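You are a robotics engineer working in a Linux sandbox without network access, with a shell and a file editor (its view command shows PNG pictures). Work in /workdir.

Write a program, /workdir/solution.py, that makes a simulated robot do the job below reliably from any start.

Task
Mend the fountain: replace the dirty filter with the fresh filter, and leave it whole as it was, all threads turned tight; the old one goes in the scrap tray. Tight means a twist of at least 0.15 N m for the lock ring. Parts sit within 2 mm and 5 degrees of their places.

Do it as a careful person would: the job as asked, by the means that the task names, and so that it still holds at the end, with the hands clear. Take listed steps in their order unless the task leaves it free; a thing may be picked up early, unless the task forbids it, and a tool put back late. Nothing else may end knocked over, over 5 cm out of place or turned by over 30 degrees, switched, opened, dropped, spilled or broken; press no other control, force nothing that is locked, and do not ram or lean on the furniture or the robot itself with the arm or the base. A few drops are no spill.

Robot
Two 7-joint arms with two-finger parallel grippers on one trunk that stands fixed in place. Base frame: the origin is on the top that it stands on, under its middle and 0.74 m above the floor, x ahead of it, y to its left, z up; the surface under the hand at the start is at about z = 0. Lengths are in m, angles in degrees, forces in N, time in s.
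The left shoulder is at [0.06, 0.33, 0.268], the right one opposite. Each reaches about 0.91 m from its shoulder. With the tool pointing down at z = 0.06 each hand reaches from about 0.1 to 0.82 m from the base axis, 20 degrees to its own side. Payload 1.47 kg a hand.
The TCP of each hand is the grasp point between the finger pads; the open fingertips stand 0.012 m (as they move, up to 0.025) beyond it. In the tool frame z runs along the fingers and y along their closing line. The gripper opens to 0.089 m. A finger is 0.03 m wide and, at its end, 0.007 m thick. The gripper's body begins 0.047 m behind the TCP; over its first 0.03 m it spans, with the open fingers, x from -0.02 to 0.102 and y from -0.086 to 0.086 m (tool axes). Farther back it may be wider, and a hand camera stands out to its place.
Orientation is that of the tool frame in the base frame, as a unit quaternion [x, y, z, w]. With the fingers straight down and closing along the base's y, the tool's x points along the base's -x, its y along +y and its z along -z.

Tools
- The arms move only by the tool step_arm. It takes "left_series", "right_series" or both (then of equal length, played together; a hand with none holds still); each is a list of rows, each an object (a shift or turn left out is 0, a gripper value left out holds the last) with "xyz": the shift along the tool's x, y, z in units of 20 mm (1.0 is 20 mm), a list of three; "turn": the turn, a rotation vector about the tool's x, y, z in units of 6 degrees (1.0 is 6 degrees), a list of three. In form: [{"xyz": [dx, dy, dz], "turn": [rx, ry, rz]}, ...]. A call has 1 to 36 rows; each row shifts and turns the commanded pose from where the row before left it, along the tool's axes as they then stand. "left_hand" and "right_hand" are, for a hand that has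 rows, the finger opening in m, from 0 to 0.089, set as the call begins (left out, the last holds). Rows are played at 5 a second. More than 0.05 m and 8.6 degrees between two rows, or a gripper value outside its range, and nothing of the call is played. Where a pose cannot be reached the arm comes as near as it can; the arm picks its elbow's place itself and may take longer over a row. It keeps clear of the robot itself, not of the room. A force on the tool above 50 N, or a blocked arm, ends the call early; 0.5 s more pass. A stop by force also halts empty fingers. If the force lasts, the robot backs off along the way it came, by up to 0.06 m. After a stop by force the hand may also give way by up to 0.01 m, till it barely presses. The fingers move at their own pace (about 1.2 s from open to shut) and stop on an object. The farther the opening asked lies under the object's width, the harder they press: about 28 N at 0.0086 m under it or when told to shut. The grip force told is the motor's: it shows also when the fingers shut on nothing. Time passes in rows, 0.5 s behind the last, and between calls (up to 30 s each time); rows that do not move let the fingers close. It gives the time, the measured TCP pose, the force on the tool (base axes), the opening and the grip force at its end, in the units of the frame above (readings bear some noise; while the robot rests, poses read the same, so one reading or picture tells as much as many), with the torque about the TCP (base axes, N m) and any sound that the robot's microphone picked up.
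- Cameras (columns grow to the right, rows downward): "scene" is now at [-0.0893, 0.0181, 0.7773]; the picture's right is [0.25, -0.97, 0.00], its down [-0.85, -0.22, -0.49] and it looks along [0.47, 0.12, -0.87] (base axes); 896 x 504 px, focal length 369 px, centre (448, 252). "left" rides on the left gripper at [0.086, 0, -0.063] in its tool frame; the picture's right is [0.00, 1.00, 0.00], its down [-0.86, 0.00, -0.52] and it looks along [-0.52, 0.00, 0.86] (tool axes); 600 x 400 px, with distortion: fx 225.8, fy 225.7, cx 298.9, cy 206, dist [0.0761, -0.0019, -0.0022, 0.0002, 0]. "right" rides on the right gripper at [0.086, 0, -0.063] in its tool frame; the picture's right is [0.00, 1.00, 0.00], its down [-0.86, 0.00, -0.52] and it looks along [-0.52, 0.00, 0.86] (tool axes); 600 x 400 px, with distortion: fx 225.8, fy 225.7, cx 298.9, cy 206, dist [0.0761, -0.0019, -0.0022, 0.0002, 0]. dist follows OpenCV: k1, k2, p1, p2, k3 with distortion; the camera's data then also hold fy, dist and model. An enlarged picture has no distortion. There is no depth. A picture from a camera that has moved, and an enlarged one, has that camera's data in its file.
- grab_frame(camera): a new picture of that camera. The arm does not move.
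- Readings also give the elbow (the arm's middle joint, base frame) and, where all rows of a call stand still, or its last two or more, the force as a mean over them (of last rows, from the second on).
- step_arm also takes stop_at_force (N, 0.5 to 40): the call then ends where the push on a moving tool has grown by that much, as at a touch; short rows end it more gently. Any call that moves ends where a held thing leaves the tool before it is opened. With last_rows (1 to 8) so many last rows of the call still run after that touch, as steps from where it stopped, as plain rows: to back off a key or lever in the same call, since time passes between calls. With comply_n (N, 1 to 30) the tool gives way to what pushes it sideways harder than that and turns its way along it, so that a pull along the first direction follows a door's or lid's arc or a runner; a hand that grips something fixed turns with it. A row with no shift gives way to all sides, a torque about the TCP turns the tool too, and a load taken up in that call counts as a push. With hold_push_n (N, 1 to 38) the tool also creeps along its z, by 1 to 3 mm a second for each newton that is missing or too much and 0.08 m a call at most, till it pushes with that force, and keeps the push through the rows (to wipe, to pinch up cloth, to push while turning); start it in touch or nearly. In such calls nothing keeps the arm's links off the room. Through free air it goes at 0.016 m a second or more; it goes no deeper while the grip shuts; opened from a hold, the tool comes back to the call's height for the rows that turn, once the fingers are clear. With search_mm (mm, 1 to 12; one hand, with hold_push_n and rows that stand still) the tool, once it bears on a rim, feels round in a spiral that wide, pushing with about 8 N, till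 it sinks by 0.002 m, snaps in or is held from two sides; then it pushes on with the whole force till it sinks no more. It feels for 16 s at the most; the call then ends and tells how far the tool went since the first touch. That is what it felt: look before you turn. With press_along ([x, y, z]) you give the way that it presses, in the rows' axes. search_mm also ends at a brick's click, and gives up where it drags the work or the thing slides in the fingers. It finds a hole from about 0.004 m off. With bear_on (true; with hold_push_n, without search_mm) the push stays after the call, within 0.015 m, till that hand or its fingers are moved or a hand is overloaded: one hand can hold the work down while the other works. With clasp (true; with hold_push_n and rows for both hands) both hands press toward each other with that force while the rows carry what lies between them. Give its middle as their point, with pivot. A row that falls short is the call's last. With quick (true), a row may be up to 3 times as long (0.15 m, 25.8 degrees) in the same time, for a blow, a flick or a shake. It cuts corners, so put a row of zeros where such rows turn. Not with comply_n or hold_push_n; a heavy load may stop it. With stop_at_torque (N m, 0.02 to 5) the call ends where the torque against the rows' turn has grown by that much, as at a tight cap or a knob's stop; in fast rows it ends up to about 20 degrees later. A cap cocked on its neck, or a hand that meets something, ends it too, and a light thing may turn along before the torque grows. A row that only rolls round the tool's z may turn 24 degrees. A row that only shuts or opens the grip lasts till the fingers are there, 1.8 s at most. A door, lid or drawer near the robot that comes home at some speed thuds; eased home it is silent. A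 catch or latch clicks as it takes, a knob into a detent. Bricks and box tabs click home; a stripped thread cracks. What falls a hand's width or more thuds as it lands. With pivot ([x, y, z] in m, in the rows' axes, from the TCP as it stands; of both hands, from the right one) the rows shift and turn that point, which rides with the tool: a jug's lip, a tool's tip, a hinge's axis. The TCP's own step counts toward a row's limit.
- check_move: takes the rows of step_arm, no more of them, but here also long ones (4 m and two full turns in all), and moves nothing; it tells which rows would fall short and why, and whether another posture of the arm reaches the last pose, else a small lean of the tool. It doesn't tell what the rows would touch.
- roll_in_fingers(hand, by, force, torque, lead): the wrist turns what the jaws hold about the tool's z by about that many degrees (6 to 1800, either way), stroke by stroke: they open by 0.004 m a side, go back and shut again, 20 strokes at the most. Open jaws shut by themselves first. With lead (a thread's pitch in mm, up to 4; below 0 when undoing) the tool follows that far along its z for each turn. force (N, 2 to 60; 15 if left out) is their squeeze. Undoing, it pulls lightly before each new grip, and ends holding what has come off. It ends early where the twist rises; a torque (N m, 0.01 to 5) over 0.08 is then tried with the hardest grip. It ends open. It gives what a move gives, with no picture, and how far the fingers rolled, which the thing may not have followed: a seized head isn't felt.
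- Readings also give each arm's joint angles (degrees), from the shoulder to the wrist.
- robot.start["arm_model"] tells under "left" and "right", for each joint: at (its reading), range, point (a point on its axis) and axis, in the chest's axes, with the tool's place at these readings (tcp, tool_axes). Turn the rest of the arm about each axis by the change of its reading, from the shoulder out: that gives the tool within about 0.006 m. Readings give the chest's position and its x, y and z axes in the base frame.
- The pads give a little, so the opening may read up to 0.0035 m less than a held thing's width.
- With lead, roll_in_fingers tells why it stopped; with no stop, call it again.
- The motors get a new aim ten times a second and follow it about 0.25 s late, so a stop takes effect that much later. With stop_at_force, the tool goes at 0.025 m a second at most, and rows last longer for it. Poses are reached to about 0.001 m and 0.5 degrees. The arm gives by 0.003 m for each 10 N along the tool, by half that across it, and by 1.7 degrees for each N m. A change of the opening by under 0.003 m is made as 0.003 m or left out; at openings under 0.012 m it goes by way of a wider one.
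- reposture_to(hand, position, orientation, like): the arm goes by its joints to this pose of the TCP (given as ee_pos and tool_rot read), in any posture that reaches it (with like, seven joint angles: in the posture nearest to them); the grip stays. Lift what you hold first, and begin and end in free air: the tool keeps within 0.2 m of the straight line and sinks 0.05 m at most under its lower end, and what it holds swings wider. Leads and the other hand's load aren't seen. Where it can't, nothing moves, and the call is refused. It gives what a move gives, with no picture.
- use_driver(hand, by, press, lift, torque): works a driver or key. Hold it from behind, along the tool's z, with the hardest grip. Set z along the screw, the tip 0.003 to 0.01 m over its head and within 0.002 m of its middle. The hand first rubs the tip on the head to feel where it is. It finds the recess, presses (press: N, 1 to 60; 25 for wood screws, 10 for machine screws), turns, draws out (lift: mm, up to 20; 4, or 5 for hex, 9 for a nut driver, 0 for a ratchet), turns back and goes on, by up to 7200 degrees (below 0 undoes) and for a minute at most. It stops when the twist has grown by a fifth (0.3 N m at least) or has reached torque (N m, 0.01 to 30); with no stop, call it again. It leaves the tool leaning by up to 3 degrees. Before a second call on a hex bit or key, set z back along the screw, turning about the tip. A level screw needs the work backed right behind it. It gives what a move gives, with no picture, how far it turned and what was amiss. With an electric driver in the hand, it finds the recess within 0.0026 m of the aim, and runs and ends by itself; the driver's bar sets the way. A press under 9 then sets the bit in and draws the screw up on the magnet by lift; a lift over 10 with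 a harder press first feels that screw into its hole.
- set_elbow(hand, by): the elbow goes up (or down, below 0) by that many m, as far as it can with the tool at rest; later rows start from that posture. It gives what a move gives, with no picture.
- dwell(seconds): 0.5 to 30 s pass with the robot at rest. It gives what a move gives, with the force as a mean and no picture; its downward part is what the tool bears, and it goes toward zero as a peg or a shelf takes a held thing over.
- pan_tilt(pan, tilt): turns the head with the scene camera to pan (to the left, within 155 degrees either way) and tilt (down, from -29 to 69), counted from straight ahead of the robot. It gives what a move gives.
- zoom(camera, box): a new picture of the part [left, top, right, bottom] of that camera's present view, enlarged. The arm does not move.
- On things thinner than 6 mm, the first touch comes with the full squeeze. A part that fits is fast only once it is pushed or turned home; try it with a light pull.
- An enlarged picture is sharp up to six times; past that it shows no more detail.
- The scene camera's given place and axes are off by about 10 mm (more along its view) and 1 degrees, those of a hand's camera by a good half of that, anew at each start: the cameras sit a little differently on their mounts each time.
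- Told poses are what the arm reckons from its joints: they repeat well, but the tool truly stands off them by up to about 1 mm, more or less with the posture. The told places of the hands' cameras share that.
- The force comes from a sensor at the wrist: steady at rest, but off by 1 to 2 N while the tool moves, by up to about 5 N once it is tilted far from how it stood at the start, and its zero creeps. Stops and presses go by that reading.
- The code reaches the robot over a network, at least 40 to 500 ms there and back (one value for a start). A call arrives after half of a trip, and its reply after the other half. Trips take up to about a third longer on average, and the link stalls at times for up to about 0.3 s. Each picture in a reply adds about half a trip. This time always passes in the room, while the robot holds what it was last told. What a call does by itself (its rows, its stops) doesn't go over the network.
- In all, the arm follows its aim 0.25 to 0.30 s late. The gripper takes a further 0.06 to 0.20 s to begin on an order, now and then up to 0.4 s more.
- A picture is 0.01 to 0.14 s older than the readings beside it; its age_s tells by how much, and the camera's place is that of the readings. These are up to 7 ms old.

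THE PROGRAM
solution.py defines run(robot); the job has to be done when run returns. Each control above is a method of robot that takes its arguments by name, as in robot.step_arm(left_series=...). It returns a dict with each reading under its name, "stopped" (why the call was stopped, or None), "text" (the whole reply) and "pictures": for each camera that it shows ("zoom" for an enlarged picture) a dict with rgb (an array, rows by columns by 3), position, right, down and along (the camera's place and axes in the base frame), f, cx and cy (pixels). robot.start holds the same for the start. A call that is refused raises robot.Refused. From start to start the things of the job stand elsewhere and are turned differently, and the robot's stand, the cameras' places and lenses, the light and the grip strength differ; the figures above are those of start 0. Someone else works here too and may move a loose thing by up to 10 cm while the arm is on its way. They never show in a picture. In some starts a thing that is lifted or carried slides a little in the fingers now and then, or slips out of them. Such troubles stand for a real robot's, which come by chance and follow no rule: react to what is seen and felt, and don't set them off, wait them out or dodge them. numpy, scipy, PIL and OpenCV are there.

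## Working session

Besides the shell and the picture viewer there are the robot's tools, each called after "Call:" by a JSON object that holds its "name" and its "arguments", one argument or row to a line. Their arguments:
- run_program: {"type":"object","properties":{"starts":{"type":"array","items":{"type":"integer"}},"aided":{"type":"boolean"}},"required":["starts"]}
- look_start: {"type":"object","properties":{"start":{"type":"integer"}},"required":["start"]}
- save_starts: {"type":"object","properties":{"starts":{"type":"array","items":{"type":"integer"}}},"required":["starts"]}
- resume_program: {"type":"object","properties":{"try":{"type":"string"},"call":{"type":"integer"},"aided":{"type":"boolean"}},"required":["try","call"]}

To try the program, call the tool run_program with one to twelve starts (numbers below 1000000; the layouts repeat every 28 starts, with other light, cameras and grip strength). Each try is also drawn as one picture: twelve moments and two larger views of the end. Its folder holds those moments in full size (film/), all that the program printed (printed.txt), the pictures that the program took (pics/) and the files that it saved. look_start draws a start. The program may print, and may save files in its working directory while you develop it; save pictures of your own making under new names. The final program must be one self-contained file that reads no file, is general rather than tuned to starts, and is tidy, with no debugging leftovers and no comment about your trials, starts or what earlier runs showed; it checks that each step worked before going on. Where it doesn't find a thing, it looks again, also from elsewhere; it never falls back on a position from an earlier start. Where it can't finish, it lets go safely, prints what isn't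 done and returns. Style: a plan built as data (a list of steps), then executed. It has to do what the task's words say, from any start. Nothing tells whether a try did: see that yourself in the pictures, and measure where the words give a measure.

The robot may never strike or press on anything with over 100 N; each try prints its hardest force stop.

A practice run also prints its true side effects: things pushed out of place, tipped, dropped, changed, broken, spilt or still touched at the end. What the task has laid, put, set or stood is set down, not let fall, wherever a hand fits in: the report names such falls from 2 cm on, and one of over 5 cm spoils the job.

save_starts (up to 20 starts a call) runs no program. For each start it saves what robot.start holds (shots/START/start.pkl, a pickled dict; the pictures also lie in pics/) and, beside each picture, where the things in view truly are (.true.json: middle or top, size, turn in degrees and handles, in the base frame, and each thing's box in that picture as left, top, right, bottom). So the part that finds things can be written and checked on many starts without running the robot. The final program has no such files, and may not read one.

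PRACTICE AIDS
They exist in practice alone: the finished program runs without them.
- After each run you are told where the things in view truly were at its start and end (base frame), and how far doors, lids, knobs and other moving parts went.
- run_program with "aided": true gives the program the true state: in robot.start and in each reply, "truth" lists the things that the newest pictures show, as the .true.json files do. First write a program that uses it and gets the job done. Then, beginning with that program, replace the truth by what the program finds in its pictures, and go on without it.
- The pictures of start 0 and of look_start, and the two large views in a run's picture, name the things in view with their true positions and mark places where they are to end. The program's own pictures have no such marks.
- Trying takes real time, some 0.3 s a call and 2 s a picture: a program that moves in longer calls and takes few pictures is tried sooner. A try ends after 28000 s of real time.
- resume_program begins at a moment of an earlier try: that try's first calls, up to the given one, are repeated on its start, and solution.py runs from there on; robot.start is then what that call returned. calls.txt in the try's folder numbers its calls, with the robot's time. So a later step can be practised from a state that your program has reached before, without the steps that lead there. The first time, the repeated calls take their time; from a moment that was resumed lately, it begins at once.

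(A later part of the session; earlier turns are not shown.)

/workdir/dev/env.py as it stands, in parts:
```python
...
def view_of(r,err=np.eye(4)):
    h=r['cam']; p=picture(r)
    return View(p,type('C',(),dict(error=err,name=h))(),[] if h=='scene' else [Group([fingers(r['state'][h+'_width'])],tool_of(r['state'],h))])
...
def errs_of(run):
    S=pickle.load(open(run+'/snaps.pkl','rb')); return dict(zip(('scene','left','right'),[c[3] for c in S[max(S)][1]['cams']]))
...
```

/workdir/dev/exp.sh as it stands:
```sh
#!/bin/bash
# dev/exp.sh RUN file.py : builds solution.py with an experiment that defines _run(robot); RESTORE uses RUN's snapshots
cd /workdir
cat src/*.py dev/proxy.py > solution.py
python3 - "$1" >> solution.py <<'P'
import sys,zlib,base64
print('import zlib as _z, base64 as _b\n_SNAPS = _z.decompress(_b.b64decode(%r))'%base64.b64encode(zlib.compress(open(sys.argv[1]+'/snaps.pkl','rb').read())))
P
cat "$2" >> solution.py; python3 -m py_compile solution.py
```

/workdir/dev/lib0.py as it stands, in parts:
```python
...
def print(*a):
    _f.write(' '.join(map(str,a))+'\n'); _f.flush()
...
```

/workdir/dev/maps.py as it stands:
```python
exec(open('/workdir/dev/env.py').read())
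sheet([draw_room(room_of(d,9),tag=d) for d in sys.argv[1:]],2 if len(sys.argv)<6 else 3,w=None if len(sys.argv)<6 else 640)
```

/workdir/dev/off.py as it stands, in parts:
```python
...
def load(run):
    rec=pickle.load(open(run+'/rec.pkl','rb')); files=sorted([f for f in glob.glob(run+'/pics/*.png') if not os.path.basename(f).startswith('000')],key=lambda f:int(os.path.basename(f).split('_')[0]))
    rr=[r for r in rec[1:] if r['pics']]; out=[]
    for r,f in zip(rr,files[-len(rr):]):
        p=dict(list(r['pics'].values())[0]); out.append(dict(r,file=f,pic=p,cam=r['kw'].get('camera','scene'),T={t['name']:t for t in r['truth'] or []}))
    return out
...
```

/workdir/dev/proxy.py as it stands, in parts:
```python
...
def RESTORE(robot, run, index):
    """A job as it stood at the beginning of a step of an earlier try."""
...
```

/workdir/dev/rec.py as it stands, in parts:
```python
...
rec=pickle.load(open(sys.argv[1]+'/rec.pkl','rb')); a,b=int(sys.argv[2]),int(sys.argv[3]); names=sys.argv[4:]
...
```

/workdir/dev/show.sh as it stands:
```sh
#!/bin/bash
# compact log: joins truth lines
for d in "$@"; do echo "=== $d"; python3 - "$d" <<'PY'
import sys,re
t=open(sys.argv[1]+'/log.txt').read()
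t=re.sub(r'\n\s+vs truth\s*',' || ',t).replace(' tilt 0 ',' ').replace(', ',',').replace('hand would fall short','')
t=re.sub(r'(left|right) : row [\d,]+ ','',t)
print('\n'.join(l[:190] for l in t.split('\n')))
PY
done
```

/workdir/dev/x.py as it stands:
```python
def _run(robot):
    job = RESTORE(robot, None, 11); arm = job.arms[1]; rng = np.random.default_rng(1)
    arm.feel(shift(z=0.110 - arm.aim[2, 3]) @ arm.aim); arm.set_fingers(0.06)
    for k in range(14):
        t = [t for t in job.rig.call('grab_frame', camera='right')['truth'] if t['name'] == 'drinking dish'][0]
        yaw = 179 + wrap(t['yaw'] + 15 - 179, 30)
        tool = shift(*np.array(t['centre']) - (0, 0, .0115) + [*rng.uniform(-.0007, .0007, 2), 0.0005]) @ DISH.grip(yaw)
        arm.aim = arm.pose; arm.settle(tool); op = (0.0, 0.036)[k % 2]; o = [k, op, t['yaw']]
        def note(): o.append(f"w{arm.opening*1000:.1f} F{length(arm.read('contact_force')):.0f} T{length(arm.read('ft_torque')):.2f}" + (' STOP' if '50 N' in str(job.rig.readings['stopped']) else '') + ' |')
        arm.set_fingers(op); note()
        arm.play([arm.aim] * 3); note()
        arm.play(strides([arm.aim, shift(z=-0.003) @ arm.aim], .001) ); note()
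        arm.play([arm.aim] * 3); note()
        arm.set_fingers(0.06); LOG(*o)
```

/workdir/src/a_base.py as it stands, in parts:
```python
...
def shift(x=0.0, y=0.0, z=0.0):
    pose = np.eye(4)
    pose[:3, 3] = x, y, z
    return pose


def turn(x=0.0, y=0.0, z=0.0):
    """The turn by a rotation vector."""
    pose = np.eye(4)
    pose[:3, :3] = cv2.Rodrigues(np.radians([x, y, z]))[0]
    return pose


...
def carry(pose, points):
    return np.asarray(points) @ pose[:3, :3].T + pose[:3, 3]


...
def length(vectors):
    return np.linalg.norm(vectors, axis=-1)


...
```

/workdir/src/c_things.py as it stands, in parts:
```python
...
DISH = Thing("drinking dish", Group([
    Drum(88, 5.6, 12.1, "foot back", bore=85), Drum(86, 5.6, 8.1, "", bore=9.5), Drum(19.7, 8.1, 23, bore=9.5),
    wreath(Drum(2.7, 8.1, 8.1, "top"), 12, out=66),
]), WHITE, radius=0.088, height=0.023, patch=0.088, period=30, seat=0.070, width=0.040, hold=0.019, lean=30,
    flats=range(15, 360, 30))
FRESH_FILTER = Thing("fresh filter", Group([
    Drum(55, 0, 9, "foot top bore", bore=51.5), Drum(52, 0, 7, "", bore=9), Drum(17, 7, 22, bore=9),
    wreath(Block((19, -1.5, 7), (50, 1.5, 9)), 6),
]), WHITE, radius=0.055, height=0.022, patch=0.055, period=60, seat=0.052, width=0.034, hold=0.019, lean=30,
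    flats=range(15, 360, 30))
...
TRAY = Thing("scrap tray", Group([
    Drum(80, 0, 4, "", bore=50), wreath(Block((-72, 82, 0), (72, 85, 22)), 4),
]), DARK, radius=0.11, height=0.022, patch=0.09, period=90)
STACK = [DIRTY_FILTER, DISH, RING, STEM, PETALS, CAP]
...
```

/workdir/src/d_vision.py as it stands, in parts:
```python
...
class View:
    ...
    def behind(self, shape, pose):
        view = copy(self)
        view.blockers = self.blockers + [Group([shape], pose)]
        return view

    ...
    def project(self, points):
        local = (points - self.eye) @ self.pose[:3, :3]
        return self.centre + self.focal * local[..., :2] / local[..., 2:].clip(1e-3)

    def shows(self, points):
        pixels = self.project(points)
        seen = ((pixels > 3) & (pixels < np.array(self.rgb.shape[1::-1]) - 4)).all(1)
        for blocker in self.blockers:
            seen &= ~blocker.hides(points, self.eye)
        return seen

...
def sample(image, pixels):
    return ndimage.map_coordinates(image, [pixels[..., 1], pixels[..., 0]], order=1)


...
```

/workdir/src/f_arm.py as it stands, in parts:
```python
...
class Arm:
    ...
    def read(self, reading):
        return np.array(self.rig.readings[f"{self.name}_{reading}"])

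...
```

Call:
{"name": "run_program", "arguments": {
  "starts": [0,6,7,8,9,11,12,20,23,24,26,27],
  "aided": true
}}

```text
start 0: the program ran to its end; ended at 822 s after 312 calls; force stops 0; side effects: none; picture: runs/021_start0/film.png
truly, at the start (base frame, m): fountain basin middle [0.281, 0.115, 0.08], turned -102.0 degrees; drinking dish middle [0.281, 0.115, 0.081], turned -102.0 degrees; fresh filter middle [0.337, -0.236, 0.011], turned -87.0 degrees; flower stem middle [0.281, 0.115, 0.122], turned -102.0 degrees; petal ring middle [0.281, 0.115, 0.144], turned -102.0 degrees; lock ring middle [0.281, 0.115, 0.1], turned -102.0 degrees; nozzle cap middle [0.281, 0.115, 0.16], turned -102.0 degrees; scrap top [0.316, 0.332, 0.004], turned -97.0 degrees; fountain leaflet middle [0.567, -0.002, 0.132], turned -92.0 degrees; scrap tray middle [0.316, 0.332, 0.011], turned -97.0 degrees
truly, at the end (base frame, m): fountain basin middle [0.281, 0.115, 0.08], turned -101.0 degrees; drinking dish middle [0.281, 0.116, 0.081], turned -72.0 degrees; fresh filter middle [0.28, 0.115, 0.063], turned 139.0 degrees; flower stem middle [0.282, 0.115, 0.122], turned -102.0 degrees; petal ring middle [0.282, 0.115, 0.144], turned -103.0 degrees; lock ring middle [0.281, 0.115, 0.1], turned 68.0 degrees; nozzle cap middle [0.281, 0.115, 0.16], turned 167.0 degrees; dirty filter middle [0.327, 0.331, 0.015], turned -37.0 degrees; scrap top [0.316, 0.332, 0.004], turned -97.0 degrees; clay flowerpot middle [0.422, 0.57, 0.052], turned -97.0 degrees; steel cat dish middle [0.267, -0.468, 0.021], turned -97.0 degrees
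The fountain is whole again with the fresh filter, and the dirty one lies in the scrap tray.

start 6: the program ran to its end; ended at 817 s after 303 calls; force stops 1, the hardest at 50 N; side effects: none; picture: runs/021_start6/film.png
truly, at the start (base frame, m): fountain basin middle [0.195, 0.147, 0.073], turned -128.0 degrees; drinking dish middle [0.195, 0.147, 0.075], turned -128.0 degrees; fresh filter middle [0.242, -0.185, 0.004], turned -83.0 degrees; flower stem middle [0.195, 0.146, 0.115], turned -128.0 degrees; petal ring middle [0.195, 0.146, 0.137], turned -128.0 degrees; nozzle cap middle [0.195, 0.147, 0.154], turned -128.0 degrees; scrap top [0.31, 0.368, -0.003], turned -92.0 degrees; clay flowerpot middle [0.394, 0.615, 0.046], turned -92.0 degrees; fountain leaflet middle [0.602, 0.1, 0.126], turned -82.0 degrees; scrap tray middle [0.31, 0.368, 0.004], turned -92.0 degrees; clay flowerpot middle [0.628, 0.456, 0.056], turned -92.0 degrees
truly, at the end (base frame, m): fountain basin middle [0.195, 0.144, 0.073], turned -126.0 degrees; drinking dish middle [0.196, 0.144, 0.075], turned 112.0 degrees; fresh filter middle [0.196, 0.143, 0.056], turned -66.0 degrees; flower stem middle [0.195, 0.144, 0.115], turned -128.0 degrees; petal ring middle [0.195, 0.143, 0.137], turned -130.0 degrees; lock ring middle [0.195, 0.144, 0.093], turned 41.0 degrees; nozzle cap middle [0.195, 0.144, 0.154], turned 67.0 degrees; dirty filter middle [0.312, 0.37, 0.008], turned -62.0 degrees; scrap top [0.31, 0.368, -0.003], turned -92.0 degrees; clay flowerpot middle [0.394, 0.615, 0.046], turned -92.0 degrees; steel cat dish middle [0.336, -0.434, 0.015], turned -92.0 degrees
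The fountain is whole again with the fresh filter, and the dirty one lies in the scrap tray.

start 7: the program ran to its end; ended at 880 s after 302 calls; force stops 0; side effects: none; picture: runs/021_start7/film.png
truly, at the start (base frame, m): fountain basin middle [0.23, 0.156, 0.077], turned -68.0 degrees; drinking dish middle [0.23, 0.156, 0.079], turned -68.0 degrees; fresh filter middle [0.196, -0.05, 0.009], turned -101.0 degrees; flower stem middle [0.23, 0.156, 0.119], turned -68.0 degrees; petal ring middle [0.23, 0.156, 0.141], turned -68.0 degrees; lock ring middle [0.23, 0.156, 0.098], turned -68.0 degrees; nozzle cap middle [0.23, 0.156, 0.158], turned -68.0 degrees; dirty filter middle [0.23, 0.156, 0.061], turned -68.0 degrees; scrap top [0.262, 0.547, 0.002], turned -89.0 degrees; fountain leaflet middle [0.524, 0.201, 0.13], turned -90.0 degrees; steel cat dish middle [0.593, -0.105, 0.019], turned -89.0 degrees; scrap tray middle [0.262, 0.547, 0.009], turned -89.0 degrees
truly, at the end (base frame, m): fountain basin middle [0.231, 0.156, 0.077], turned -68.0 degrees; drinking dish middle [0.23, 0.156, 0.079], turned -68.0 degrees; flower stem middle [0.231, 0.156, 0.119], turned 113.0 degrees; petal ring middle [0.23, 0.156, 0.141], turned -67.0 degrees; lock ring middle [0.231, 0.156, 0.098], turned 3.0 degrees; nozzle cap middle [0.231, 0.156, 0.158], turned -68.0 degrees; dirty filter middle [0.262, 0.548, 0.013], turned 31.0 degrees; scrap top [0.262, 0.547, 0.002], turned -89.0 degrees; scrap tray middle [0.262, 0.547, 0.009], turned -89.0 degrees; clay flowerpot middle [0.33, 0.799, 0.05], turned -89.0 degrees; clay flowerpot middle [0.574, 0.654, 0.061], turned -89.0 degrees
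take off the drinking dish: the drinking dish slipped out of the fingers
The fountain is whole again with the fresh filter, and the dirty one lies in the scrap tray.

start 8: the program ran to its end; ended at 825 s after 317 calls; force stops 0; side effects: none; picture: runs/021_start8/film.png
truly, at the start (base frame, m): fountain basin middle [0.227, 0.076, 0.076], turned -94.0 degrees; drinking dish middle [0.227, 0.076, 0.078], turned -94.0 degrees; fresh filter middle [0.185, -0.132, 0.007], turned -91.0 degrees; flower stem middle [0.227, 0.076, 0.118], turned -94.0 degrees; petal ring middle [0.227, 0.076, 0.14], turned -94.0 degrees; lock ring middle [0.227, 0.076, 0.096], turned -94.0 degrees; nozzle cap middle [0.227, 0.076, 0.157], turned -94.0 degrees; scrap top [0.345, 0.32, 0.0], turned -98.0 degrees; fountain leaflet middle [0.551, 0.055, 0.129], turned -101.0 degrees; scrap tray middle [0.345, 0.32, 0.007], turned -98.0 degrees
truly, at the end (base frame, m): fountain basin middle [0.228, 0.076, 0.076], turned -96.0 degrees; drinking dish middle [0.228, 0.076, 0.078], turned -95.0 degrees; flower stem middle [0.228, 0.077, 0.118], turned -95.0 degrees; petal ring middle [0.228, 0.076, 0.14], turned -95.0 degrees; lock ring middle [0.228, 0.076, 0.096], turned -179.0 degrees; nozzle cap middle [0.228, 0.076, 0.157], turned -96.0 degrees; dirty filter middle [0.347, 0.321, 0.011], turned -8.0 degrees; scrap top [0.345, 0.32, 0.0], turned -98.0 degrees; clay flowerpot middle [0.456, 0.556, 0.049], turned -98.0 degrees; steel cat dish middle [0.282, -0.48, 0.018], turned -98.0 degrees
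put back the lock ring: the fingers missed the lock ring
The fountain is whole again with the fresh filter, and the dirty one lies in the scrap tray.

start 9: the program ran to its end; ended at 834 s after 311 calls; force stops 0; side effects: none; picture: runs/021_start9/film.png
truly, at the start (base frame, m): fountain basin middle [0.174, 0.139, 0.077], turned -66.0 degrees; drinking dish middle [0.174, 0.139, 0.079], turned -66.0 degrees; fresh filter middle [0.314, -0.047, 0.009], turned -74.0 degrees; flower stem middle [0.174, 0.139, 0.119], turned -66.0 degrees; petal ring middle [0.174, 0.139, 0.141], turned -66.0 degrees; lock ring middle [0.174, 0.139, 0.098], turned -66.0 degrees; nozzle cap middle [0.174, 0.139, 0.158], turned -66.0 degrees; scrap top [0.205, 0.39, 0.002], turned -87.0 degrees; fountain leaflet middle [0.493, 0.155, 0.13], turned -85.0 degrees; clay flowerpot middle [0.514, 0.508, 0.061], turned -87.0 degrees; scrap tray middle [0.205, 0.39, 0.009], turned -87.0 degrees; clay flowerpot middle [0.266, 0.644, 0.05], turned -87.0 degrees
truly, at the end (base frame, m): fountain basin middle [0.173, 0.139, 0.077], turned -66.0 degrees; drinking dish middle [0.173, 0.14, 0.079], turned -5.0 degrees; fresh filter middle [0.173, 0.138, 0.061], turned -66.0 degrees; flower stem middle [0.173, 0.139, 0.119], turned -66.0 degrees; petal ring middle [0.173, 0.139, 0.141], turned -68.0 degrees; lock ring middle [0.173, 0.139, 0.097], turned 101.0 degrees; nozzle cap middle [0.173, 0.139, 0.158], turned -64.0 degrees; dirty filter middle [0.206, 0.392, 0.013], turned 3.0 degrees; scrap top [0.205, 0.39, 0.002], turned -87.0 degrees; clay flowerpot middle [0.266, 0.644, 0.05], turned -87.0 degrees; clay flowerpot middle [0.514, 0.508, 0.061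], turned -87.0 degrees; steel cat dish middle [0.306, -0.405, 0.019], turned -87.0 degrees
The fountain is whole again with the fresh filter, and the dirty one lies in the scrap tray.

start 11: the program ran to its end; ended at 995 s after 326 calls; force stops 0; side effects: none; picture: runs/021_start11/film.png
truly, at the start (base frame, m): fountain basin middle [0.255, 0.147, 0.079], turned -79.0 degrees; drinking dish middle [0.255, 0.147, 0.081], turned -79.0 degrees; fresh filter middle [0.215, -0.19, 0.01], turned -83.0 degrees; flower stem middle [0.255, 0.147, 0.121], turned -79.0 degrees; petal ring middle [0.255, 0.147, 0.143], turned -79.0 degrees; lock ring middle [0.255, 0.147, 0.099], turned -79.0 degrees; nozzle cap middle [0.255, 0.147, 0.16], turned -79.0 degrees; scrap top [0.217, 0.37, 0.003], turned -90.0 degrees; fountain leaflet middle [0.517, 0.051, 0.132], turned -94.0 degrees; clay flowerpot middle [0.294, 0.62, 0.052], turned -90.0 degrees; clay flowerpot middle [0.533, 0.468, 0.063], turned -90.0 degrees; scrap tray middle [0.217, 0.37, 0.01], turned -90.0 degrees
truly, at the end (base frame, m): fountain basin middle [0.255, 0.147, 0.079], turned -79.0 degrees; drinking dish middle [0.255, 0.147, 0.081], turned 101.0 degrees; flower stem middle [0.255, 0.146, 0.121], turned -79.0 degrees; petal ring middle [0.255, 0.147, 0.143], turned -80.0 degrees; lock ring middle [0.255, 0.147, 0.099], turned -168.0 degrees; nozzle cap middle [0.255, 0.147, 0.16], turned -77.0 degrees; dirty filter middle [0.219, 0.37, 0.014], turned -1.0 degrees; scrap top [0.217, 0.37, 0.003], turned -90.0 degrees; clay flowerpot middle [0.294, 0.62, 0.052], turned -90.0 degrees; steel cat dish middle [0.267, -0.43, 0.021], turned -90.0 degrees; clay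 flowerpot middle [0.533, 0.468, 0.063], turned -90.0 degrees
put in the fresh filter: the fresh filter is not turned as it was
The fountain is whole again with the fresh filter, and the dirty one lies in the scrap tray.

start 12: the program ran to its end; ended at 757 s after 292 calls; force stops 0; side effects: none; picture: runs/021_start12/film.png
truly, at the start (base frame, m): fountain basin middle [0.198, -0.138, 0.074], turned -100.0 degrees; drinking dish middle [0.198, -0.138, 0.076], turned -100.0 degrees; fresh filter middle [0.256, -0.27, 0.005], turned -68.0 degrees; flower stem middle [0.198, -0.138, 0.116], turned -100.0 degrees; petal ring middle [0.198, -0.138, 0.138], turned -100.0 degrees; lock ring middle [0.198, -0.138, 0.094], turned -100.0 degrees; nozzle cap middle [0.198, -0.138, 0.155], turned -100.0 degrees; scrap top [0.255, 0.243, -0.002], turned -78.0 degrees; steel cat dish middle [0.473, -0.529, 0.016], turned -78.0 degrees; fountain leaflet middle [0.57, 0.098, 0.127], turned -72.0 degrees; steel cat dish middle [0.699, -0.339, 0.016], turned -78.0 degrees
truly, at the end (base frame, m): fountain basin middle [0.198, -0.136, 0.074], turned -100.0 degrees; drinking dish middle [0.197, -0.135, 0.076], turned 168.0 degrees; fresh filter middle [0.197, -0.135, 0.057], turned 20.0 degrees; flower stem middle [0.197, -0.136, 0.116], turned -98.0 degrees; petal ring middle [0.198, -0.135, 0.138], turned -97.0 degrees; lock ring middle [0.198, -0.136, 0.094], turned 80.0 degrees; nozzle cap middle [0.198, -0.136, 0.155], turned -96.0 degrees; dirty filter middle [0.256, 0.243, 0.009], turned 162.0 degrees; scrap top [0.255, 0.243, -0.002], turned -78.0 degrees; clay flowerpot middle [0.277, 0.503, 0.047], turned -78.0 degrees; steel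 cat dish middle [0.473, -0.529, 0.016], turned -78.0 degrees
The fountain is whole again with the fresh filter, and the dirty one lies in the scrap tray.

start 20: the program ran to its end; ended at 711 s after 314 calls; force stops 0; side effects: none; picture: runs/021_start20/film.png
truly, at the start (base frame, m): fountain basin middle [0.246, 0.262, 0.074], turned -73.0 degrees; drinking dish middle [0.246, 0.262, 0.075], turned -73.0 degrees; fresh filter middle [0.235, -0.057, 0.005], turned -80.0 degrees; flower stem middle [0.246, 0.262, 0.116], turned -73.0 degrees; petal ring middle [0.246, 0.262, 0.138], turned -73.0 degrees; lock ring middle [0.246, 0.262, 0.094], turned -73.0 degrees; nozzle cap middle [0.246, 0.262, 0.154], turned -73.0 degrees; scrap top [0.202, 0.508, -0.002], turned -80.0 degrees; fountain leaflet middle [0.486, 0.196, 0.127], turned -76.0 degrees; steel cat dish middle [0.63, -0.085, 0.015], turned -80.0 degrees; scrap tray middle [0.202, 0.508, 0.005], turned -80.0 degrees; steel cat dish middle [0.399, -0.269, 0.015], turned -80.0 degrees; clay flowerpot middle [0.495, 0.663, 0.057], turned -80.0 degrees
truly, at the end (base frame, m): fountain basin middle [0.246, 0.263, 0.074], turned -72.0 degrees; drinking dish middle [0.246, 0.262, 0.075], turned -72.0 degrees; flower stem middle [0.42, 0.52, 0.009], turned -1.0 degrees; petal ring middle [0.39, 0.79, 0.001], turned -15.0 degrees; lock ring middle [0.226, 0.035, 0.001], turned 137.0 degrees; nozzle cap middle [0.3, 0.1, 0.002], turned -105.0 degrees; dirty filter middle [0.203, 0.509, 0.009], turned 40.0 degrees; scrap top [0.202, 0.508, -0.002], turned -80.0 degrees; clay flowerpot middle [0.232, 0.768, 0.047], turned -80.0 degrees; clay flowerpot middle [0.495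, 0.663, 0.057], turned -80.0 degrees; scrap tray middle [0.202, 0.508, 0.005], turned -80.0 degrees
unscrew the lock ring: the lock ring slipped out of the fingers
put back the lock ring: the lock ring does not stay where it is seen
put back the lock ring: the lock ring does not stay where it is seen
put back the lock ring: the lock ring does not stay where it is seen
Not done: put back the lock ring; tighten the lock ring; put back the flower stem; put back the petal ring; put back the nozzle cap; press the nozzle cap home; take the hands clear

start 23: the program ran to its end; ended at 809 s after 293 calls; force stops 1, the hardest at 50 N; side effects: none; picture: runs/021_start23/film.png
truly, at the start (base frame, m): fountain basin middle [0.319, 0.247, 0.075], turned -56.0 degrees; drinking dish middle [0.319, 0.247, 0.077], turned -56.0 degrees; fresh filter middle [0.382, 0.045, 0.006], turned -76.0 degrees; flower stem middle [0.319, 0.247, 0.117], turned -56.0 degrees; petal ring middle [0.319, 0.247, 0.139], turned -56.0 degrees; lock ring middle [0.319, 0.247, 0.095], turned -56.0 degrees; nozzle cap middle [0.319, 0.247, 0.156], turned -56.0 degrees; scrap top [0.269, 0.505, -0.001], turned -85.0 degrees; fountain leaflet middle [0.602, 0.212, 0.128], turned -93.0 degrees; scrap tray middle [0.269, 0.505, 0.006], turned -85.0 degrees; steel cat dish middle [0.637, -0.127, 0.017], turned -85.0 degrees; clay flowerpot middle [0.575, 0.631, 0.059], turned -85.0 degrees; clay flowerpot middle [0.323, 0.761, 0.048], turned -85.0 degrees
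truly, at the end (base frame, m): fountain basin middle [0.319, 0.247, 0.075], turned -55.0 degrees; drinking dish middle [0.319, 0.248, 0.077], turned -55.0 degrees; fresh filter middle [0.318, 0.248, 0.058], turned -56.0 degrees; flower stem middle [0.319, 0.247, 0.117], turned -56.0 degrees; petal ring middle [0.319, 0.248, 0.139], turned -54.0 degrees; lock ring middle [0.319, 0.247, 0.095], turned 94.0 degrees; nozzle cap middle [0.319, 0.247, 0.156], turned -53.0 degrees; dirty filter middle [0.269, 0.506, 0.01], turned 50.0 degrees; scrap top [0.269, 0.505, -0.001], turned -85.0 degrees; clay flowerpot middle [0.323, 0.761, 0.048], turned -85.0 degrees; scrap tray middle [0.269, 0.505, 0.006], turned -85.0 degrees; clay flowerpot middle [0.575, 0.631, 0.059], turned -85.0 degrees
The fountain is whole again with the fresh filter, and the dirty one lies in the scrap tray.

start 24: the program ran to its end; ended at 465 s after 173 calls; force stops 0; side effects: none; picture: runs/021_start24/film.png
truly, at the start (base frame, m): fountain basin middle [0.225, 0.23, 0.079], turned -124.0 degrees; drinking dish middle [0.225, 0.23, 0.08], turned -124.0 degrees; fresh filter middle [0.145, -0.06, 0.01], turned -106.0 degrees; flower stem middle [0.225, 0.23, 0.121], turned -124.0 degrees; petal ring middle [0.225, 0.23, 0.143], turned -124.0 degrees; lock ring middle [0.225, 0.23, 0.099], turned -124.0 degrees; nozzle cap middle [0.225, 0.23, 0.159], turned -124.0 degrees; scrap top [0.368, 0.447, 0.003], turned -105.0 degrees; steel cat dish middle [0.216, -0.34, 0.02], turned -105.0 degrees; scrap tray middle [0.368, 0.447, 0.01], turned -105.0 degrees; steel cat dish middle [0.503, -0.272, 0.02], turned -105.0 degrees; clay flowerpot middle [0.504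, 0.669, 0.051], turned -105.0 degrees
truly, at the end (base frame, m): fountain basin middle [0.225, 0.23, 0.079], turned -124.0 degrees; drinking dish middle [0.212, 0.67, 0.01], turned -75.0 degrees; fresh filter middle [0.145, -0.06, 0.01], turned -106.0 degrees; flower stem middle [0.39, 0.25, 0.014], turned -60.0 degrees; petal ring middle [0.3, -0.14, 0.006], turned -150.0 degrees; lock ring middle [0.331, 0.1, 0.006], turned 180.0 degrees; nozzle cap middle [0.27, 0.04, 0.007], turned -150.0 degrees; dirty filter middle [0.225, 0.23, 0.062], turned -124.0 degrees; scrap top [0.368, 0.447, 0.003], turned -105.0 degrees; clay flowerpot middle [0.504, 0.669, 0.051], turned -105.0 degrees; scrap tray middle [0.368, 0.447, 0.01], turned -105.0 degrees
put the dirty filter in the scrap tray: the dirty filter is not on the post
put the dirty filter in the scrap tray: the dirty filter is not on the post
put the dirty filter in the scrap tray: the dirty filter is not on the post
Not done: put the dirty filter in the scrap tray; put in the fresh filter; put back the drinking dish; put back the lock ring; tighten the lock ring; put back the flower stem; put back the petal ring; put back the nozzle cap; press the nozzle cap home; take the hands clear

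start 26: the program ran to its end; ended at 314 s after 161 calls; force stops 0; side effects: none; picture: runs/021_start26/film.png
truly, at the start (base frame, m): fountain basin middle [0.083, 0.174, 0.072], turned -98.0 degrees; drinking dish middle [0.083, 0.174, 0.074], turned -98.0 degrees; fresh filter middle [0.158, -0.093, 0.004], turned -88.0 degrees; flower stem middle [0.083, 0.174, 0.114], turned -98.0 degrees; petal ring middle [0.083, 0.174, 0.136], turned -98.0 degrees; nozzle cap middle [0.083, 0.174, 0.153], turned -98.0 degrees; scrap top [0.298, 0.384, -0.003], turned -91.0 degrees; steel cat dish middle [0.604, -0.281, 0.014], turned -91.0 degrees; clay flowerpot middle [0.376, 0.633, 0.045], turned -91.0 degrees; clay flowerpot middle [0.614, 0.479, 0.056], turned -91.0 degrees; scrap tray middle [0.298, 0.384, 0.004], turned -91.0 degrees; steel cat dish middle [0.342, -0.417, 0.014], turned -91.0 degrees
truly, at the end (base frame, m): fountain basin middle [0.083, 0.175, 0.072], turned -98.0 degrees; drinking dish middle [0.083, 0.175, 0.074], turned -98.0 degrees; fresh filter middle [0.158, -0.093, 0.004], turned -88.0 degrees; flower stem middle [0.301, -0.23, 0.008], turned -31.0 degrees; lock ring middle [0.083, 0.175, 0.093], turned -98.0 degrees; nozzle cap middle [0.299, -0.109, 0.001], turned -75.0 degrees; steel cat dish middle [0.342, -0.417, 0.014], turned -91.0 degrees
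unscrew the lock ring: no hand can get at the lock ring
unscrew the lock ring: no hand can get at the lock ring
unscrew the lock ring: no hand can get at the lock ring
Not done: unscrew the lock ring; take off the drinking dish; put the dirty filter in the scrap tray; put in the fresh filter; put back the drinking dish; put back the lock ring; tighten the lock ring; put back the flower stem; put back the petal ring; put back the nozzle cap; press the nozzle cap home; take the hands clear

start 27: the program ran to its end; ended at 430 s after 171 calls; force stops 0; side effects: none; picture: runs/021_start27/film.png
truly, at the start (base frame, m): fountain basin middle [0.286, -0.205, 0.079], turned -119.0 degrees; drinking dish middle [0.286, -0.205, 0.081], turned -119.0 degrees; fresh filter middle [0.329, -0.372, 0.01], turned -76.0 degrees; flower stem middle [0.286, -0.205, 0.121], turned -119.0 degrees; petal ring middle [0.286, -0.205, 0.143], turned -119.0 degrees; lock ring middle [0.286, -0.205, 0.099], turned -119.0 degrees; nozzle cap middle [0.286, -0.205, 0.159], turned -119.0 degrees; dirty filter middle [0.286, -0.205, 0.062], turned -119.0 degrees; scrap top [0.219, 0.196, 0.003], turned -84.0 degrees; fountain leaflet middle [0.531, -0.029, 0.132], turned -87.0 degrees; steel cat dish middle [0.358, -0.594, 0.02], turned -84.0 degrees; steel cat dish middle [0.602, -0.428, 0.02], turned -84.0 degrees; scrap tray middle [0.219, 0.196, 0.01], turned -84.0 degrees
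truly, at the end (base frame, m): fountain basin middle [0.285, -0.206, 0.079], turned -120.0 degrees; drinking dish middle [0.121, -0.531, 0.011], turned 105.0 degrees; fresh filter middle [0.329, -0.372, 0.01], turned -76.0 degrees; flower stem middle [0.21, -0.05, 0.014], turned -60.0 degrees; petal ring middle [0.54, -0.591, 0.006], turned -165.0 degrees; lock ring middle [0.45, -0.32, 0.006], turned -76.0 degrees; nozzle cap middle [0.3, -0.02, 0.007], turned -90.0 degrees; dirty filter middle [0.285, -0.206, 0.062], turned -120.0 degrees; scrap top [0.219, 0.196, 0.003], turned -84.0 degrees; clay flowerpot middle [0.268, 0.452, 0.052], turned -84.0 degrees; steel cat dish middle [0.358, -0.594, 0.02], turned -84.0 degrees
put the dirty filter in the scrap tray: the dirty filter is not on the post
put the dirty filter in the scrap tray: the dirty filter is not on the post
put the dirty filter in the scrap tray: the dirty filter is not on the post
Not done: put the dirty filter in the scrap tray; put in the fresh filter; put back the drinking dish; put back the lock ring; tighten the lock ring; put back the flower stem; put back the petal ring; put back the nozzle cap; press the nozzle cap home; take the hands clear
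```

```bash
cd /workdir
grep -H '50 N' runs/021_*/log.txt | cut -c1-200; python3 - <<'E'
import pickle,glob
for d in sorted(glob.glob('/workdir/runs/021_*')):
  for r in pickle.load(open(d+'/rec.pkl','rb')):
    if '50 N' in str(r['extra'].get('stopped')): print(d[-8:],r['n'],r['name'],r['kw'])
E
for s in 7 8 11 20 24 27; do dev/show.sh runs/021_start$s | grep -m1 -B7 -A6 TROUBLE | cut -c1-150; echo; done
```

```text
runs/021_start23/log.txt:  pressed 28 popsnap [1.5, -0.4, -1.6] [-0.7, 0.8, 2.2] stopped in row 12 (left hand): the force on the tool passed its limit at 50 N (the readings are from after the stop); t
runs/021_start6/log.txt:  STOPPED [143] stopped in row 1 (left hand): the force on the tool passed its limit at 50 N (the readings are from after the stop); the commanded pose is now the measured one
_start23 288 step_arm {'left_series': 23, 'stop_at_force': 28}
1_start6 143 step_arm {'left_series': 1, 'left_hand': 0.0}
  measure lock ring 0.73 True || [-0.5,0.7,0.2]  [130]
[130] t=384.1 8 take off the drinking dish
  holds drinking dish [('l',3.7,127)] 18
  check right [0.2914,-0.6058,0.398] 130 8 (row 1: the arm is stretched; short by 0.096 m and 0.0 degrees; another posture of the arm reaches the last
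  fountain 0.83 || [-0.6,0.2,1.6] -30 [137] || [-0.4,-0.1,1.6] 0 [137]
  on post drinking dish 0.88 True [-0.1,0.2,0.3] 0.1 || [-0.5,0.1,1.4] 0 [137]
  seized 0.0388 [-0.4,1.0,-0.6] [0.5,1.0,-0.4]
TROUBLE [141] the drinking dish slipped out of the fingers pop
  holds drinking dish [('l',2.8,127)] 18
  fountain 0.8 || [-0.3,0.4,1.5] -30 [148] || [-0.5,-0.2,1.5] 0 [148]
  on post drinking dish 0.87 True [0.3,0.7,0.2] 0.1 || [-0.2,0.5,1.3] 0 [148]
  seized 0.0384 [0.1,-0.5,1.1] [-0.3,1.0,0.3]
  load left drinking dish 0.82 0.82 [-0.5,0.1,0.2] [0.0,0.5,-0.0] || [-0.4,0.3,1.4] 0 [156]
  set down True [0.6,-1.1,0.7] [0.12,0.79,-0.002]

  lowered False 1.0 [-0.4,-0.4,-0.7]
  fountain 0.85 || [1.0,-1.0,1.3] -1 [203] || [1.1,-0.6,1.3] -1 [203]
  on post drinking dish 0.87 True [-0.2,-0.4,0.2] 0.3 || [0.1,-1.0,1.0] -1 [203]
[203] t=528.5 12 put back the lock ring
  holds lock ring [('l',0.8,-135)] 17
  measure lock ring 0.72 True || [0.5,-0.4,1.3]  [209]
  seized 0.0 [-0.3,0.4,0.6] [0.1,-0.2,-0.1]
TROUBLE [213] the fingers missed the lock ring pop
  holds lock ring [('l',0.2,-135)] 17
  measure lock ring 0.05 False || [-1.4,-61.3,1.0]  [219]
  search lock ring left 0.94
  measure lock ring 0.78 True || [0.8,-1.1,1.4]  [221]
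  holds lock ring [('l',1.4,120)] 7
  measure lock ring 0.69 True || [0.3,-1.2,1.3]  [224]

  load right fresh filter 0.59 0.45 [-1.0,-0.2,2.3] [0.7,0.4,-0.2] || [-2.0,1.4,-0.3] 0 [177]
  fountain 0.7 || [-0.1,-0.2,0.4] 29 [177] || [-0.1,-0.2,0.4] 0 [177]
  lowered True 8.6 [-2.5,0.2,0.3]
  load right fresh filter 0.52 0.54 [-0.1,-0.4,-0.3] [-0.0,0.0,-0.1] || [-1.4,1.8,-0.7] -1 tilt 1 [181]
  lowered False 1.2 [3.2,2.1,-1.4]
  fountain 0.73 || [-0.6,1.0,0.5] 5 [186] || [0.1,1.0,0.5] 0 [186]
  on post fresh filter 0.74 True [-1.0,0.5,0.4] 0.4 || [-0.9,0.7,0.9] 1 [186]
TROUBLE [186] the fresh filter is not turned as it was pop
  holds fresh filter [('r',0.7,121)] 19
  fountain 0.71 || [-0.5,1.0,0.3] 0 [193] || [0.0,0.9,0.3] 0 [193]
  on post fresh filter 0.73 True [-0.9,0.1,0.9] 0.1 || [-0.7,0.4,1.2] 0 [193]
  seized 0.0329 [0.1,0.2,0.8] [-0.7,0.7,3.0]
  load right fresh filter 0.62 0.55 [-0.5,-0.1,-0.2] [0.5,0.7,0.0] || [-1.1,0.2,-0.5] 0 [203]
  fountain 0.69 || [0.1,0.5,0.2] 30 [203] || [0.2,0.5,0.2] 0 [203]

[119] t=245.8 7 unscrew the lock ring
  holds lock ring [('l',3.3,137)] 40
  fountain 0.81 || [-0.6,-0.0,1.0] -30 [122] || [-0.5,-0.2,1.0] -1 [122]
  on post lock ring 0.57 True [0.0,0.1,-0.4] 0.1 || [-0.6,-0.1,0.5]  [122]
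  seized 0.0336 [0.1,-0.1,0.4] [0.0,0.5,0.4]
  HEARD thud [131]
  STOPPED [131] stopped in row 24 (left hand): the held thing left the tool; the commanded pose is now the measured one
TROUBLE [131] the lock ring slipped out of the fingers popthud
  search lock ring scene 0.83
  measure lock ring 0.63 True || [-1.5,-0.6,0.7]  tilt 180 [137]
[137] t=379.7 8 take off the drinking dish
  holds drinking dish [('l',7.1,122)] 9
  fountain 0.79 || [-0.1,0.3,1.5] 0 [140] || [-0.0,-0.1,1.5] -1 [140]
  on post drinking dish 0.84 True [0.3,0.2,0.3] 0.2 || [0.0,0.2,2.3] 0 [140]

  load left drinking dish 0.72 0.73 [-0.6,0.2,0.1] [0.1,0.4,0.1] || [-0.1,-0.1,0.8] 0 [145]
  set down True [1.0,0.1,0.4] [0.21,0.67,-0.0015]
  measure drinking dish 0.93 True || [-0.4,0.4,0.5] 0 [150]
[150] t=435.9 9 put the dirty filter in the scrap tray
  holds dirty filter [('l',1.0,161)] 6
  fountain 0.78 || [-0.2,0.6,-0.4] 0 [153] || [0.1,0.4,-0.4] 0 [153]
  on post dirty filter 0.82 False [0.1,0.0,0.7] 0.2 || [0.0,0.5,0.3] 0 [153]
TROUBLE [153] the dirty filter is not on the post pop
  holds dirty filter [('l',0.1,161)] 6
  fountain 0.78 || [-0.2,0.6,-0.6] 0 [160] || [0.1,0.4,-0.6] 0 [160]
  on post dirty filter 0.81 False [0.1,0.0,0.7] 0.2 || [0.1,0.5,0.1] 0 [160]
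TROUBLE [160] the dirty filter is not on the post pop
  holds dirty filter [('l',0.1,161)] 6
  fountain 0.79 || [-0.1,0.5,-0.6] 0 [167] || [0.2,0.4,-0.6] 0 [167]

  load right drinking dish 0.82 0.79 [-0.7,0.5,0.2] [0.0,0.5,-0.0] || [-0.2,-0.3,1.2] 0 [142]
  set down True [0.4,-0.3,0.4] [0.12,-0.53,-0.0001]
  measure drinking dish 0.95 True || [-0.2,-0.1,0.7] 0 [147]
[147] t=400.4 9 put the dirty filter in the scrap tray
  holds dirty filter [('r',1.2,-104)] 15
  fountain 0.79 || [-0.5,-0.2,0.6] 0 [151] || [-0.4,-0.1,0.6] 1 [151]
  on post dirty filter 0.83 False [-0.0,0.1,0.5] 0.2 || [-0.5,-0.0,1.1] 0 [151]
TROUBLE [151] the dirty filter is not on the post pop
  holds dirty filter [('r',0.4,-104)] 15
  fountain 0.8 || [-0.4,-0.6,0.6] 0 [158] || [-0.3,-0.5,0.6] 1 [158]
  on post dirty filter 0.82 False [0.0,0.1,0.6] 0.1 || [-0.4,-0.4,1.2] 0 [158]
TROUBLE [158] the dirty filter is not on the post pop
  holds dirty filter [('r',0.4,-104)] 15
  fountain 0.79 || [-0.4,-0.6,0.5] 0 [165] || [-0.3,-0.5,0.5] 1 [165]
```

```bash
cd /workdir && python3 dev/rec.py runs/021_start20 126 137 'lock'; python3 dev/rec.py runs/021_start7 139 143 'drinking'; python3 dev/rec.py runs/021_start6 140 146 'drinking'; dev/show.sh runs/021_start20 | grep -A14 'put back the lock' | cut -c1-150; dev/show.sh runs/021_start26 | sed -n '/pull off/,/TROUBLE/p' | cut -c1-170
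```

```text
126 roll_ l by=-720 lead=-2 p 245.7,262.7,120.5 z 0.01,-0.00,-1.00 yaw 143.5 F -0.3,0.0,-0.2 T -0.02,-0.04,0.00 w50.8  
127 roll_ l by=-720 lead=-2 p 245.9,262.6,128.4 z -0.00,-0.00,-1.00 yaw -56.5 F -0.4,0.0,-0.5 T -0.02,-0.06,0.00 w33.6 ome off its thread and is still held 
128 step_ l series=1 hand=0.0 p 245.8,262.7,128.3 z -0.00,-0.00,-1.00 yaw -56.5 F -0.3,0.1,-0.5 T -0.01,-0.05,0.01 w33.6  
129 step_ l series=20 force=11.0 p 245.6,263.2,207.3 z -0.00,-0.00,-1.00 yaw -56.5 F -0.5,0.1,-0.4 T -0.02,-0.07,0.00 w33.6  
131 step_ l series=33 p 361.1,-35.9,249.9 z -0.00,0.01,-1.00 yaw 166.1 F -0.2,0.3,-0.2 T -0.04,-0.02,0.00 w0.0 in row 24 : the held thing left the tool; thud
132 grab_ l ring 247.0,34.0,9.0 y94.0 t146
133 grab_ r ring 227.0,39.0,2.0 y119.0 t177
135 step_ l series=35 p 290.8,605.5,398.1 z 0.27,0.32,-0.91 yaw -130.1 F 0.1,-0.2,-0.3 T 0.03,0.00,0.04 w0.0  
136 grab_ s ring 226.0,35.0,1.0 y137.0 t180
137 zoom s ring 226.0,35.0,1.0 y137.0 t180
139 step_ l series=27 force=5.0 p 232.4,153.7,105.5 z -0.30,0.40,-0.86 yaw 127.2 F 0.0,0.5,-0.9 T -0.01,0.01,0.02 w62.3  
140 step_ l series=1 hand=0.0 p 232.5,153.8,105.6 z -0.30,0.40,-0.86 yaw 127.2 F 0.5,1.0,-0.4 T -0.15,0.02,0.05 w38.8  
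141 step_ l series=27 force=11.0 p 233.1,153.3,162.4 z -0.30,0.40,-0.87 yaw 127.1 F 0.1,0.6,-0.9 T -0.02,0.02,0.02 w21.7 in row 12 : the held thing left the tool; 
142 grab_ l dish 231.0,156.0,79.0 y-68.0 t0
143 step_ l series=1 hand=0.034 p 233.5,153.4,162.3 z -0.30,0.40,-0.87 yaw 127.1 F 0.1,0.5,-1.1 T -0.01,0.03,0.02 w33.1  
140 step_ l series=1 p 197.5,143.2,216.2 z -0.30,0.40,-0.86 yaw 126.9 F 0.1,-0.2,0.1 T 0.06,-0.05,0.01 w61.9  
141 step_ l series=1 p 196.4,142.7,216.2 z -0.31,0.39,-0.87 yaw 127.5 F 0.1,-0.2,0.2 T 0.05,-0.04,0.00 w61.9  
142 step_ l series=27 force=5.0 p 196.5,143.7,101.4 z -0.30,0.40,-0.87 yaw 127.3 F 0.2,-0.1,0.2 T 0.05,-0.03,0.02 w61.9  
143 step_ l series=1 hand=0.0 p 196.9,143.2,102.1 z -0.31,0.39,-0.87 yaw 127.5 F 0.5,-1.0,3.0 T -0.09,0.28,0.11 w39.5 in row 1 : the force on the tool passed i 
144 step_ l series=27 force=11.0 p 196.0,143.3,216.6 z -0.30,0.40,-0.87 yaw 127.2 F 0.3,-0.1,-1.1 T 0.05,-0.01,0.02 w39.5  
146 step_ l series=15 p 358.7,-24.7,139.6 z 0.00,0.50,-0.87 yaw 89.8 F 0.0,0.6,-0.9 T -0.05,-0.05,-0.01 w39.5  
[203] t=529.8 12 put back the lock ring
  holds lock ring [('l',1.9,120)] 44
  measure lock ring 0.52 True || [0.5,-0.9,0.5]  tilt 180 [206]
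  search lock ring left 0.74
  measure lock ring 0.56 True || [0.6,-0.7,0.3]  tilt 180 [208]
  holds lock ring [('l',1.4,106)] 44
  measure lock ring 0.5 True || [0.4,-0.8,0.3]  tilt 180 [211]
  search lock ring left 0.74
  measure lock ring 0.48 True || [0.5,-0.9,0.4]  tilt 180 [213]
  search lock ring scene 0.81
  measure lock ring 0.62 True || [-1.5,-0.6,0.7]  tilt 180 [218]
  holds lock ring [('r',2.3,-135)] 44
  measure lock ring 0.38 True || [1.7,1.0,0.4]  tilt 180 [221]
  search lock ring right 0.73
  measure lock ring 0.42 True || [1.8,1.0,0.2]  tilt 180 [223]
[68] t=116.3 4 pull off the nozzle cap
  holds nozzle cap [('l',3.3,97)] 36
  fountain 0.83 || [-0.4,0.5,1.2] 0 [75] || [-0.4,0.5,1.2] 0 [75]
  on post nozzle cap 0.87 True [0.0,-0.0,-0.1] 0.1 || [-0.3,0.5,0.0]  [75]
  helper -143 [-0.4238,0.5661,-0.7071] [95.1,-8.7,-29.7,149.0,69.9,36.8,-29.9]
  holding [-3.9,-10.1,24.1]
  fountain 0.81 || [-0.4,0.6,1.1] 0 [82] || [-0.4,0.5,1.1] 0 [82]
  on post nozzle cap 0.78 True [0.1,-0.1,0.0] 0.1 || [-0.3,0.5,0.1]  [82]
  seized 0.024 [0.3,-0.4,-0.2] [2.2,0.4,0.3]
  HEARD pop [88]
  load left nozzle cap 0.85 0.74 [1.3,-0.4,-1.7] [0.2,-0.9,0.0] || [0.4,-1.5,1.9]  [97]
  set down True [-0.7,-0.4,1.8] [0.3,-0.11,-0.0071]
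  measure nozzle cap 0.9 True || [-0.7,0.1,-0.0]  [102]
[102] t=214.4 5 take off the petal ring
  holds petal ring [('l',3.4,97)] 36
  fountain 0.78 || [-0.6,0.2,0.8] 0 [105] || [-0.5,-0.2,0.8] 0 [105]
  on post petal ring 0.77 True [0.0,-0.2,-0.1] 0.3 || [-0.5,0.6,0.7] 1 [105]
  seized 0.0259 [0.3,-0.3,-0.0] [-0.4,-0.2,0.1]
  load left petal ring 0.77 0.77 [0.2,-0.1,0.1] [-0.0,0.0,-0.1] || [-0.3,-0.4,-0.1] 0 [112]
  set down True [0.9,0.1,0.0] [0.18,0.61,-0.0071]
  measure petal ring 0.87 True || [-0.3,0.3,-0.1] 0 [117]
[117] t=248.6 6 take off the flower stem
  holds flower stem [('l',4.2,94)] 15
  fountain 0.82 || [-0.3,0.4,1.1] 0 [120] || [-0.3,0.2,1.1] 0 [120]
  on post flower stem 0.76 True [-0.0,-0.3,-0.7] 0.4 || [-0.3,0.9,0.3] 0 [120]
  seized 0.0208 [0.5,0.4,0.4] [0.0,0.0,0.3]
  load left flower stem 0.78 0.74 [0.3,-0.4,0.2] [-0.2,-0.3,-0.6] || [-0.7,-0.3,0.5] 0 [128]
  set down True [0.5,-0.4,-0.2] [0.3,-0.23,-0.0071]
  measure flower stem 0.86 True || [-0.6,-0.5,0.2] 1 [133]
[133] t=286.4 7 unscrew the lock ring
  holds lock ring [('r',5.6,157)] 15
  check right [0.0827,0.1752,0.1141] 157 10 (row 8: the arm would meet the other arm; short by 0.031 m and 1.0 degrees; no clear posture reaches the last pose from here; 
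  check right [0.0827,0.1752,0.1141] -8 10 (row 8: the arm would meet the other arm; short by 0.041 m and 8.0 degrees; no clear posture reaches the last pose from here; i
  check right [0.0827,0.1752,0.1141] -158 10 (row 8: the arm would meet the other arm; short by 0.053 m and 4.0 degrees; no clear posture reaches the last pose from here;
  check right [0.0827,0.1752,0.1141] 37 10 (row 8: the arm would meet the other arm; short by 0.052 m and 12.0 degrees; no clear posture reaches the last pose from here; 
  check right [0.0827,0.1752,0.1141] 127 10 (row 8: the arm would meet the other arm; short by 0.009 m and 0.0 degrees; no clear posture reaches the last pose from here; 
  check right [0.0827,0.1752,0.1141] 67 10 (row 8: the arm would meet the other arm; short by 0.027 m and 7.0 degrees; no clear posture reaches the last pose from here; i
TROUBLE [143] no hand can get at the lock ring pop
```

```bash
cd /workdir && cat > dev/col2.py <<'E'
exec(open('/workdir/dev/env.py').read())
out={}
for d in sys.argv[1:]:
    err=errs_of(d); white={}
    for r in load(d):
        if r['name']!='zoom': continue
        v=None
        for th in STACK+[FRESH_FILTER,TRAY]:
            t=r['T'].get(th.name)
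            if not t or t['tilt']>5: continue
            b=r['T'].get('fountain basin'); c=np.array(t['centre'])
            if th is not DISH and th in STACK+[FRESH_FILTER] and any(n!=th.name and 'centre' in u and 'basin' not in n and length((np.array(u['centre'])-c)[:2])<.01 and u['centre'][2]>c[2] for n,u in r['T'].items()): continue
            v=v or view_of(r,err[r['cam']]); g=shift(*c-(0,0,th.height/2))@turn(z=t['yaw'])
            P=carry(g,th.shape.faces); ok=v.behind(th.shape,g).shows(P)
            if ok.mean()<.5 or np.abs(v.project(c)/v.rgb.shape[1::-1]-.5).max()>.25: continue
            px=v.project(P[ok]); rgb=np.median([sample(v.rgb[...,k],px) for k in range(3)],1)+4
            m=np.array([np.log(rgb[0]/rgb[1]),np.log(rgb[1]/rgb[2]),np.log(rgb[1])])
            if th is DISH and r['n']<55: white.setdefault(r['cam'],[]).append(m)
            if r['cam'] in white: out.setdefault(th.name,[]).append([*m,*(m-np.median(white[r['cam']],0))])
for k,v in out.items():
    v=np.array(v); v[:,2]=np.exp(v[:,2]); v[:,5]=np.exp(v[:,5])*200
    print(k,len(v),*[np.percentile(v[:,i],[0,5,50,95,100]).round(2 if i%3<2 else 0).tolist() for i in range(6)],sep='\n   ' if 0 else ' ')
E
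python3 dev/col2.py runs/021_* runs/017_start{1,2,5}
```

```text
drinking dish 426 [-0.08, -0.04, 0.0, 0.07, 0.15] [-0.07, -0.04, 0.0, 0.03, 0.08] [121.0, 158.0, 193.0, 229.0, 258.0] [-0.09, -0.06, -0.02, 0.03, 0.12] [-0.05, -0.02, 0.0, 0.01, 0.02] [137.0, 172.0, 200.0, 228.0, 265.0]
petal ring 76 [-0.04, 0.17, 0.31, 0.35, 0.37] [-0.19, -0.17, -0.12, -0.09, 0.01] [88.0, 104.0, 146.0, 197.0, 216.0] [-0.05, 0.16, 0.28, 0.32, 0.35] [-0.15, -0.14, -0.12, -0.09, 0.01] [102.0, 111.0, 153.0, 192.0, 220.0]
flower stem 78 [-0.63, -0.6, -0.55, -0.35, -0.01] [0.0, 0.36, 0.7, 0.78, 0.82] [58.0, 68.0, 126.0, 182.0, 238.0] [-0.65, -0.64, -0.57, -0.37, -0.08] [-0.03, 0.38, 0.69, 0.77, 0.8] [62.0, 69.0, 134.0, 184.0, 240.0]
lock ring 114 [-0.37, -0.12, -0.06, -0.01, 0.05] [-0.12, -0.11, -0.04, -0.0, 0.03] [53.0, 66.0, 100.0, 150.0, 165.0] [-0.42, -0.12, -0.08, -0.06, -0.04] [-0.13, -0.07, -0.05, -0.03, 0.01] [61.0, 70.0, 104.0, 151.0, 169.0]
dirty filter 63 [-0.01, -0.01, 0.05, 0.12, 0.13] [-0.02, 0.03, 0.21, 0.29, 0.36] [69.0, 77.0, 126.0, 188.0, 201.0] [-0.04, -0.03, 0.02, 0.05, 0.13] [-0.01, 0.02, 0.22, 0.26, 0.33] [70.0, 83.0, 134.0, 197.0, 217.0]
scrap tray 44 [-0.06, -0.05, -0.02, 0.02, 0.05] [-0.07, -0.07, -0.02, 0.05, 0.17] [43.0, 47.0, 63.0, 174.0, 210.0] [-0.09, -0.08, -0.05, -0.02, -0.01] [-0.07, -0.06, -0.01, 0.04, 0.18] [48.0, 50.0, 67.0, 195.0, 207.0]
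fresh filter 43 [-0.28, -0.06, -0.01, 0.02, 0.05] [-0.12, -0.05, -0.01, 0.03, 0.04] [97.0, 131.0, 191.0, 232.0, 258.0] [-0.37, -0.08, -0.04, -0.03, -0.02] [-0.14, -0.03, -0.01, 0.0, 0.01] [111.0, 137.0, 203.0, 240.0, 243.0]
```

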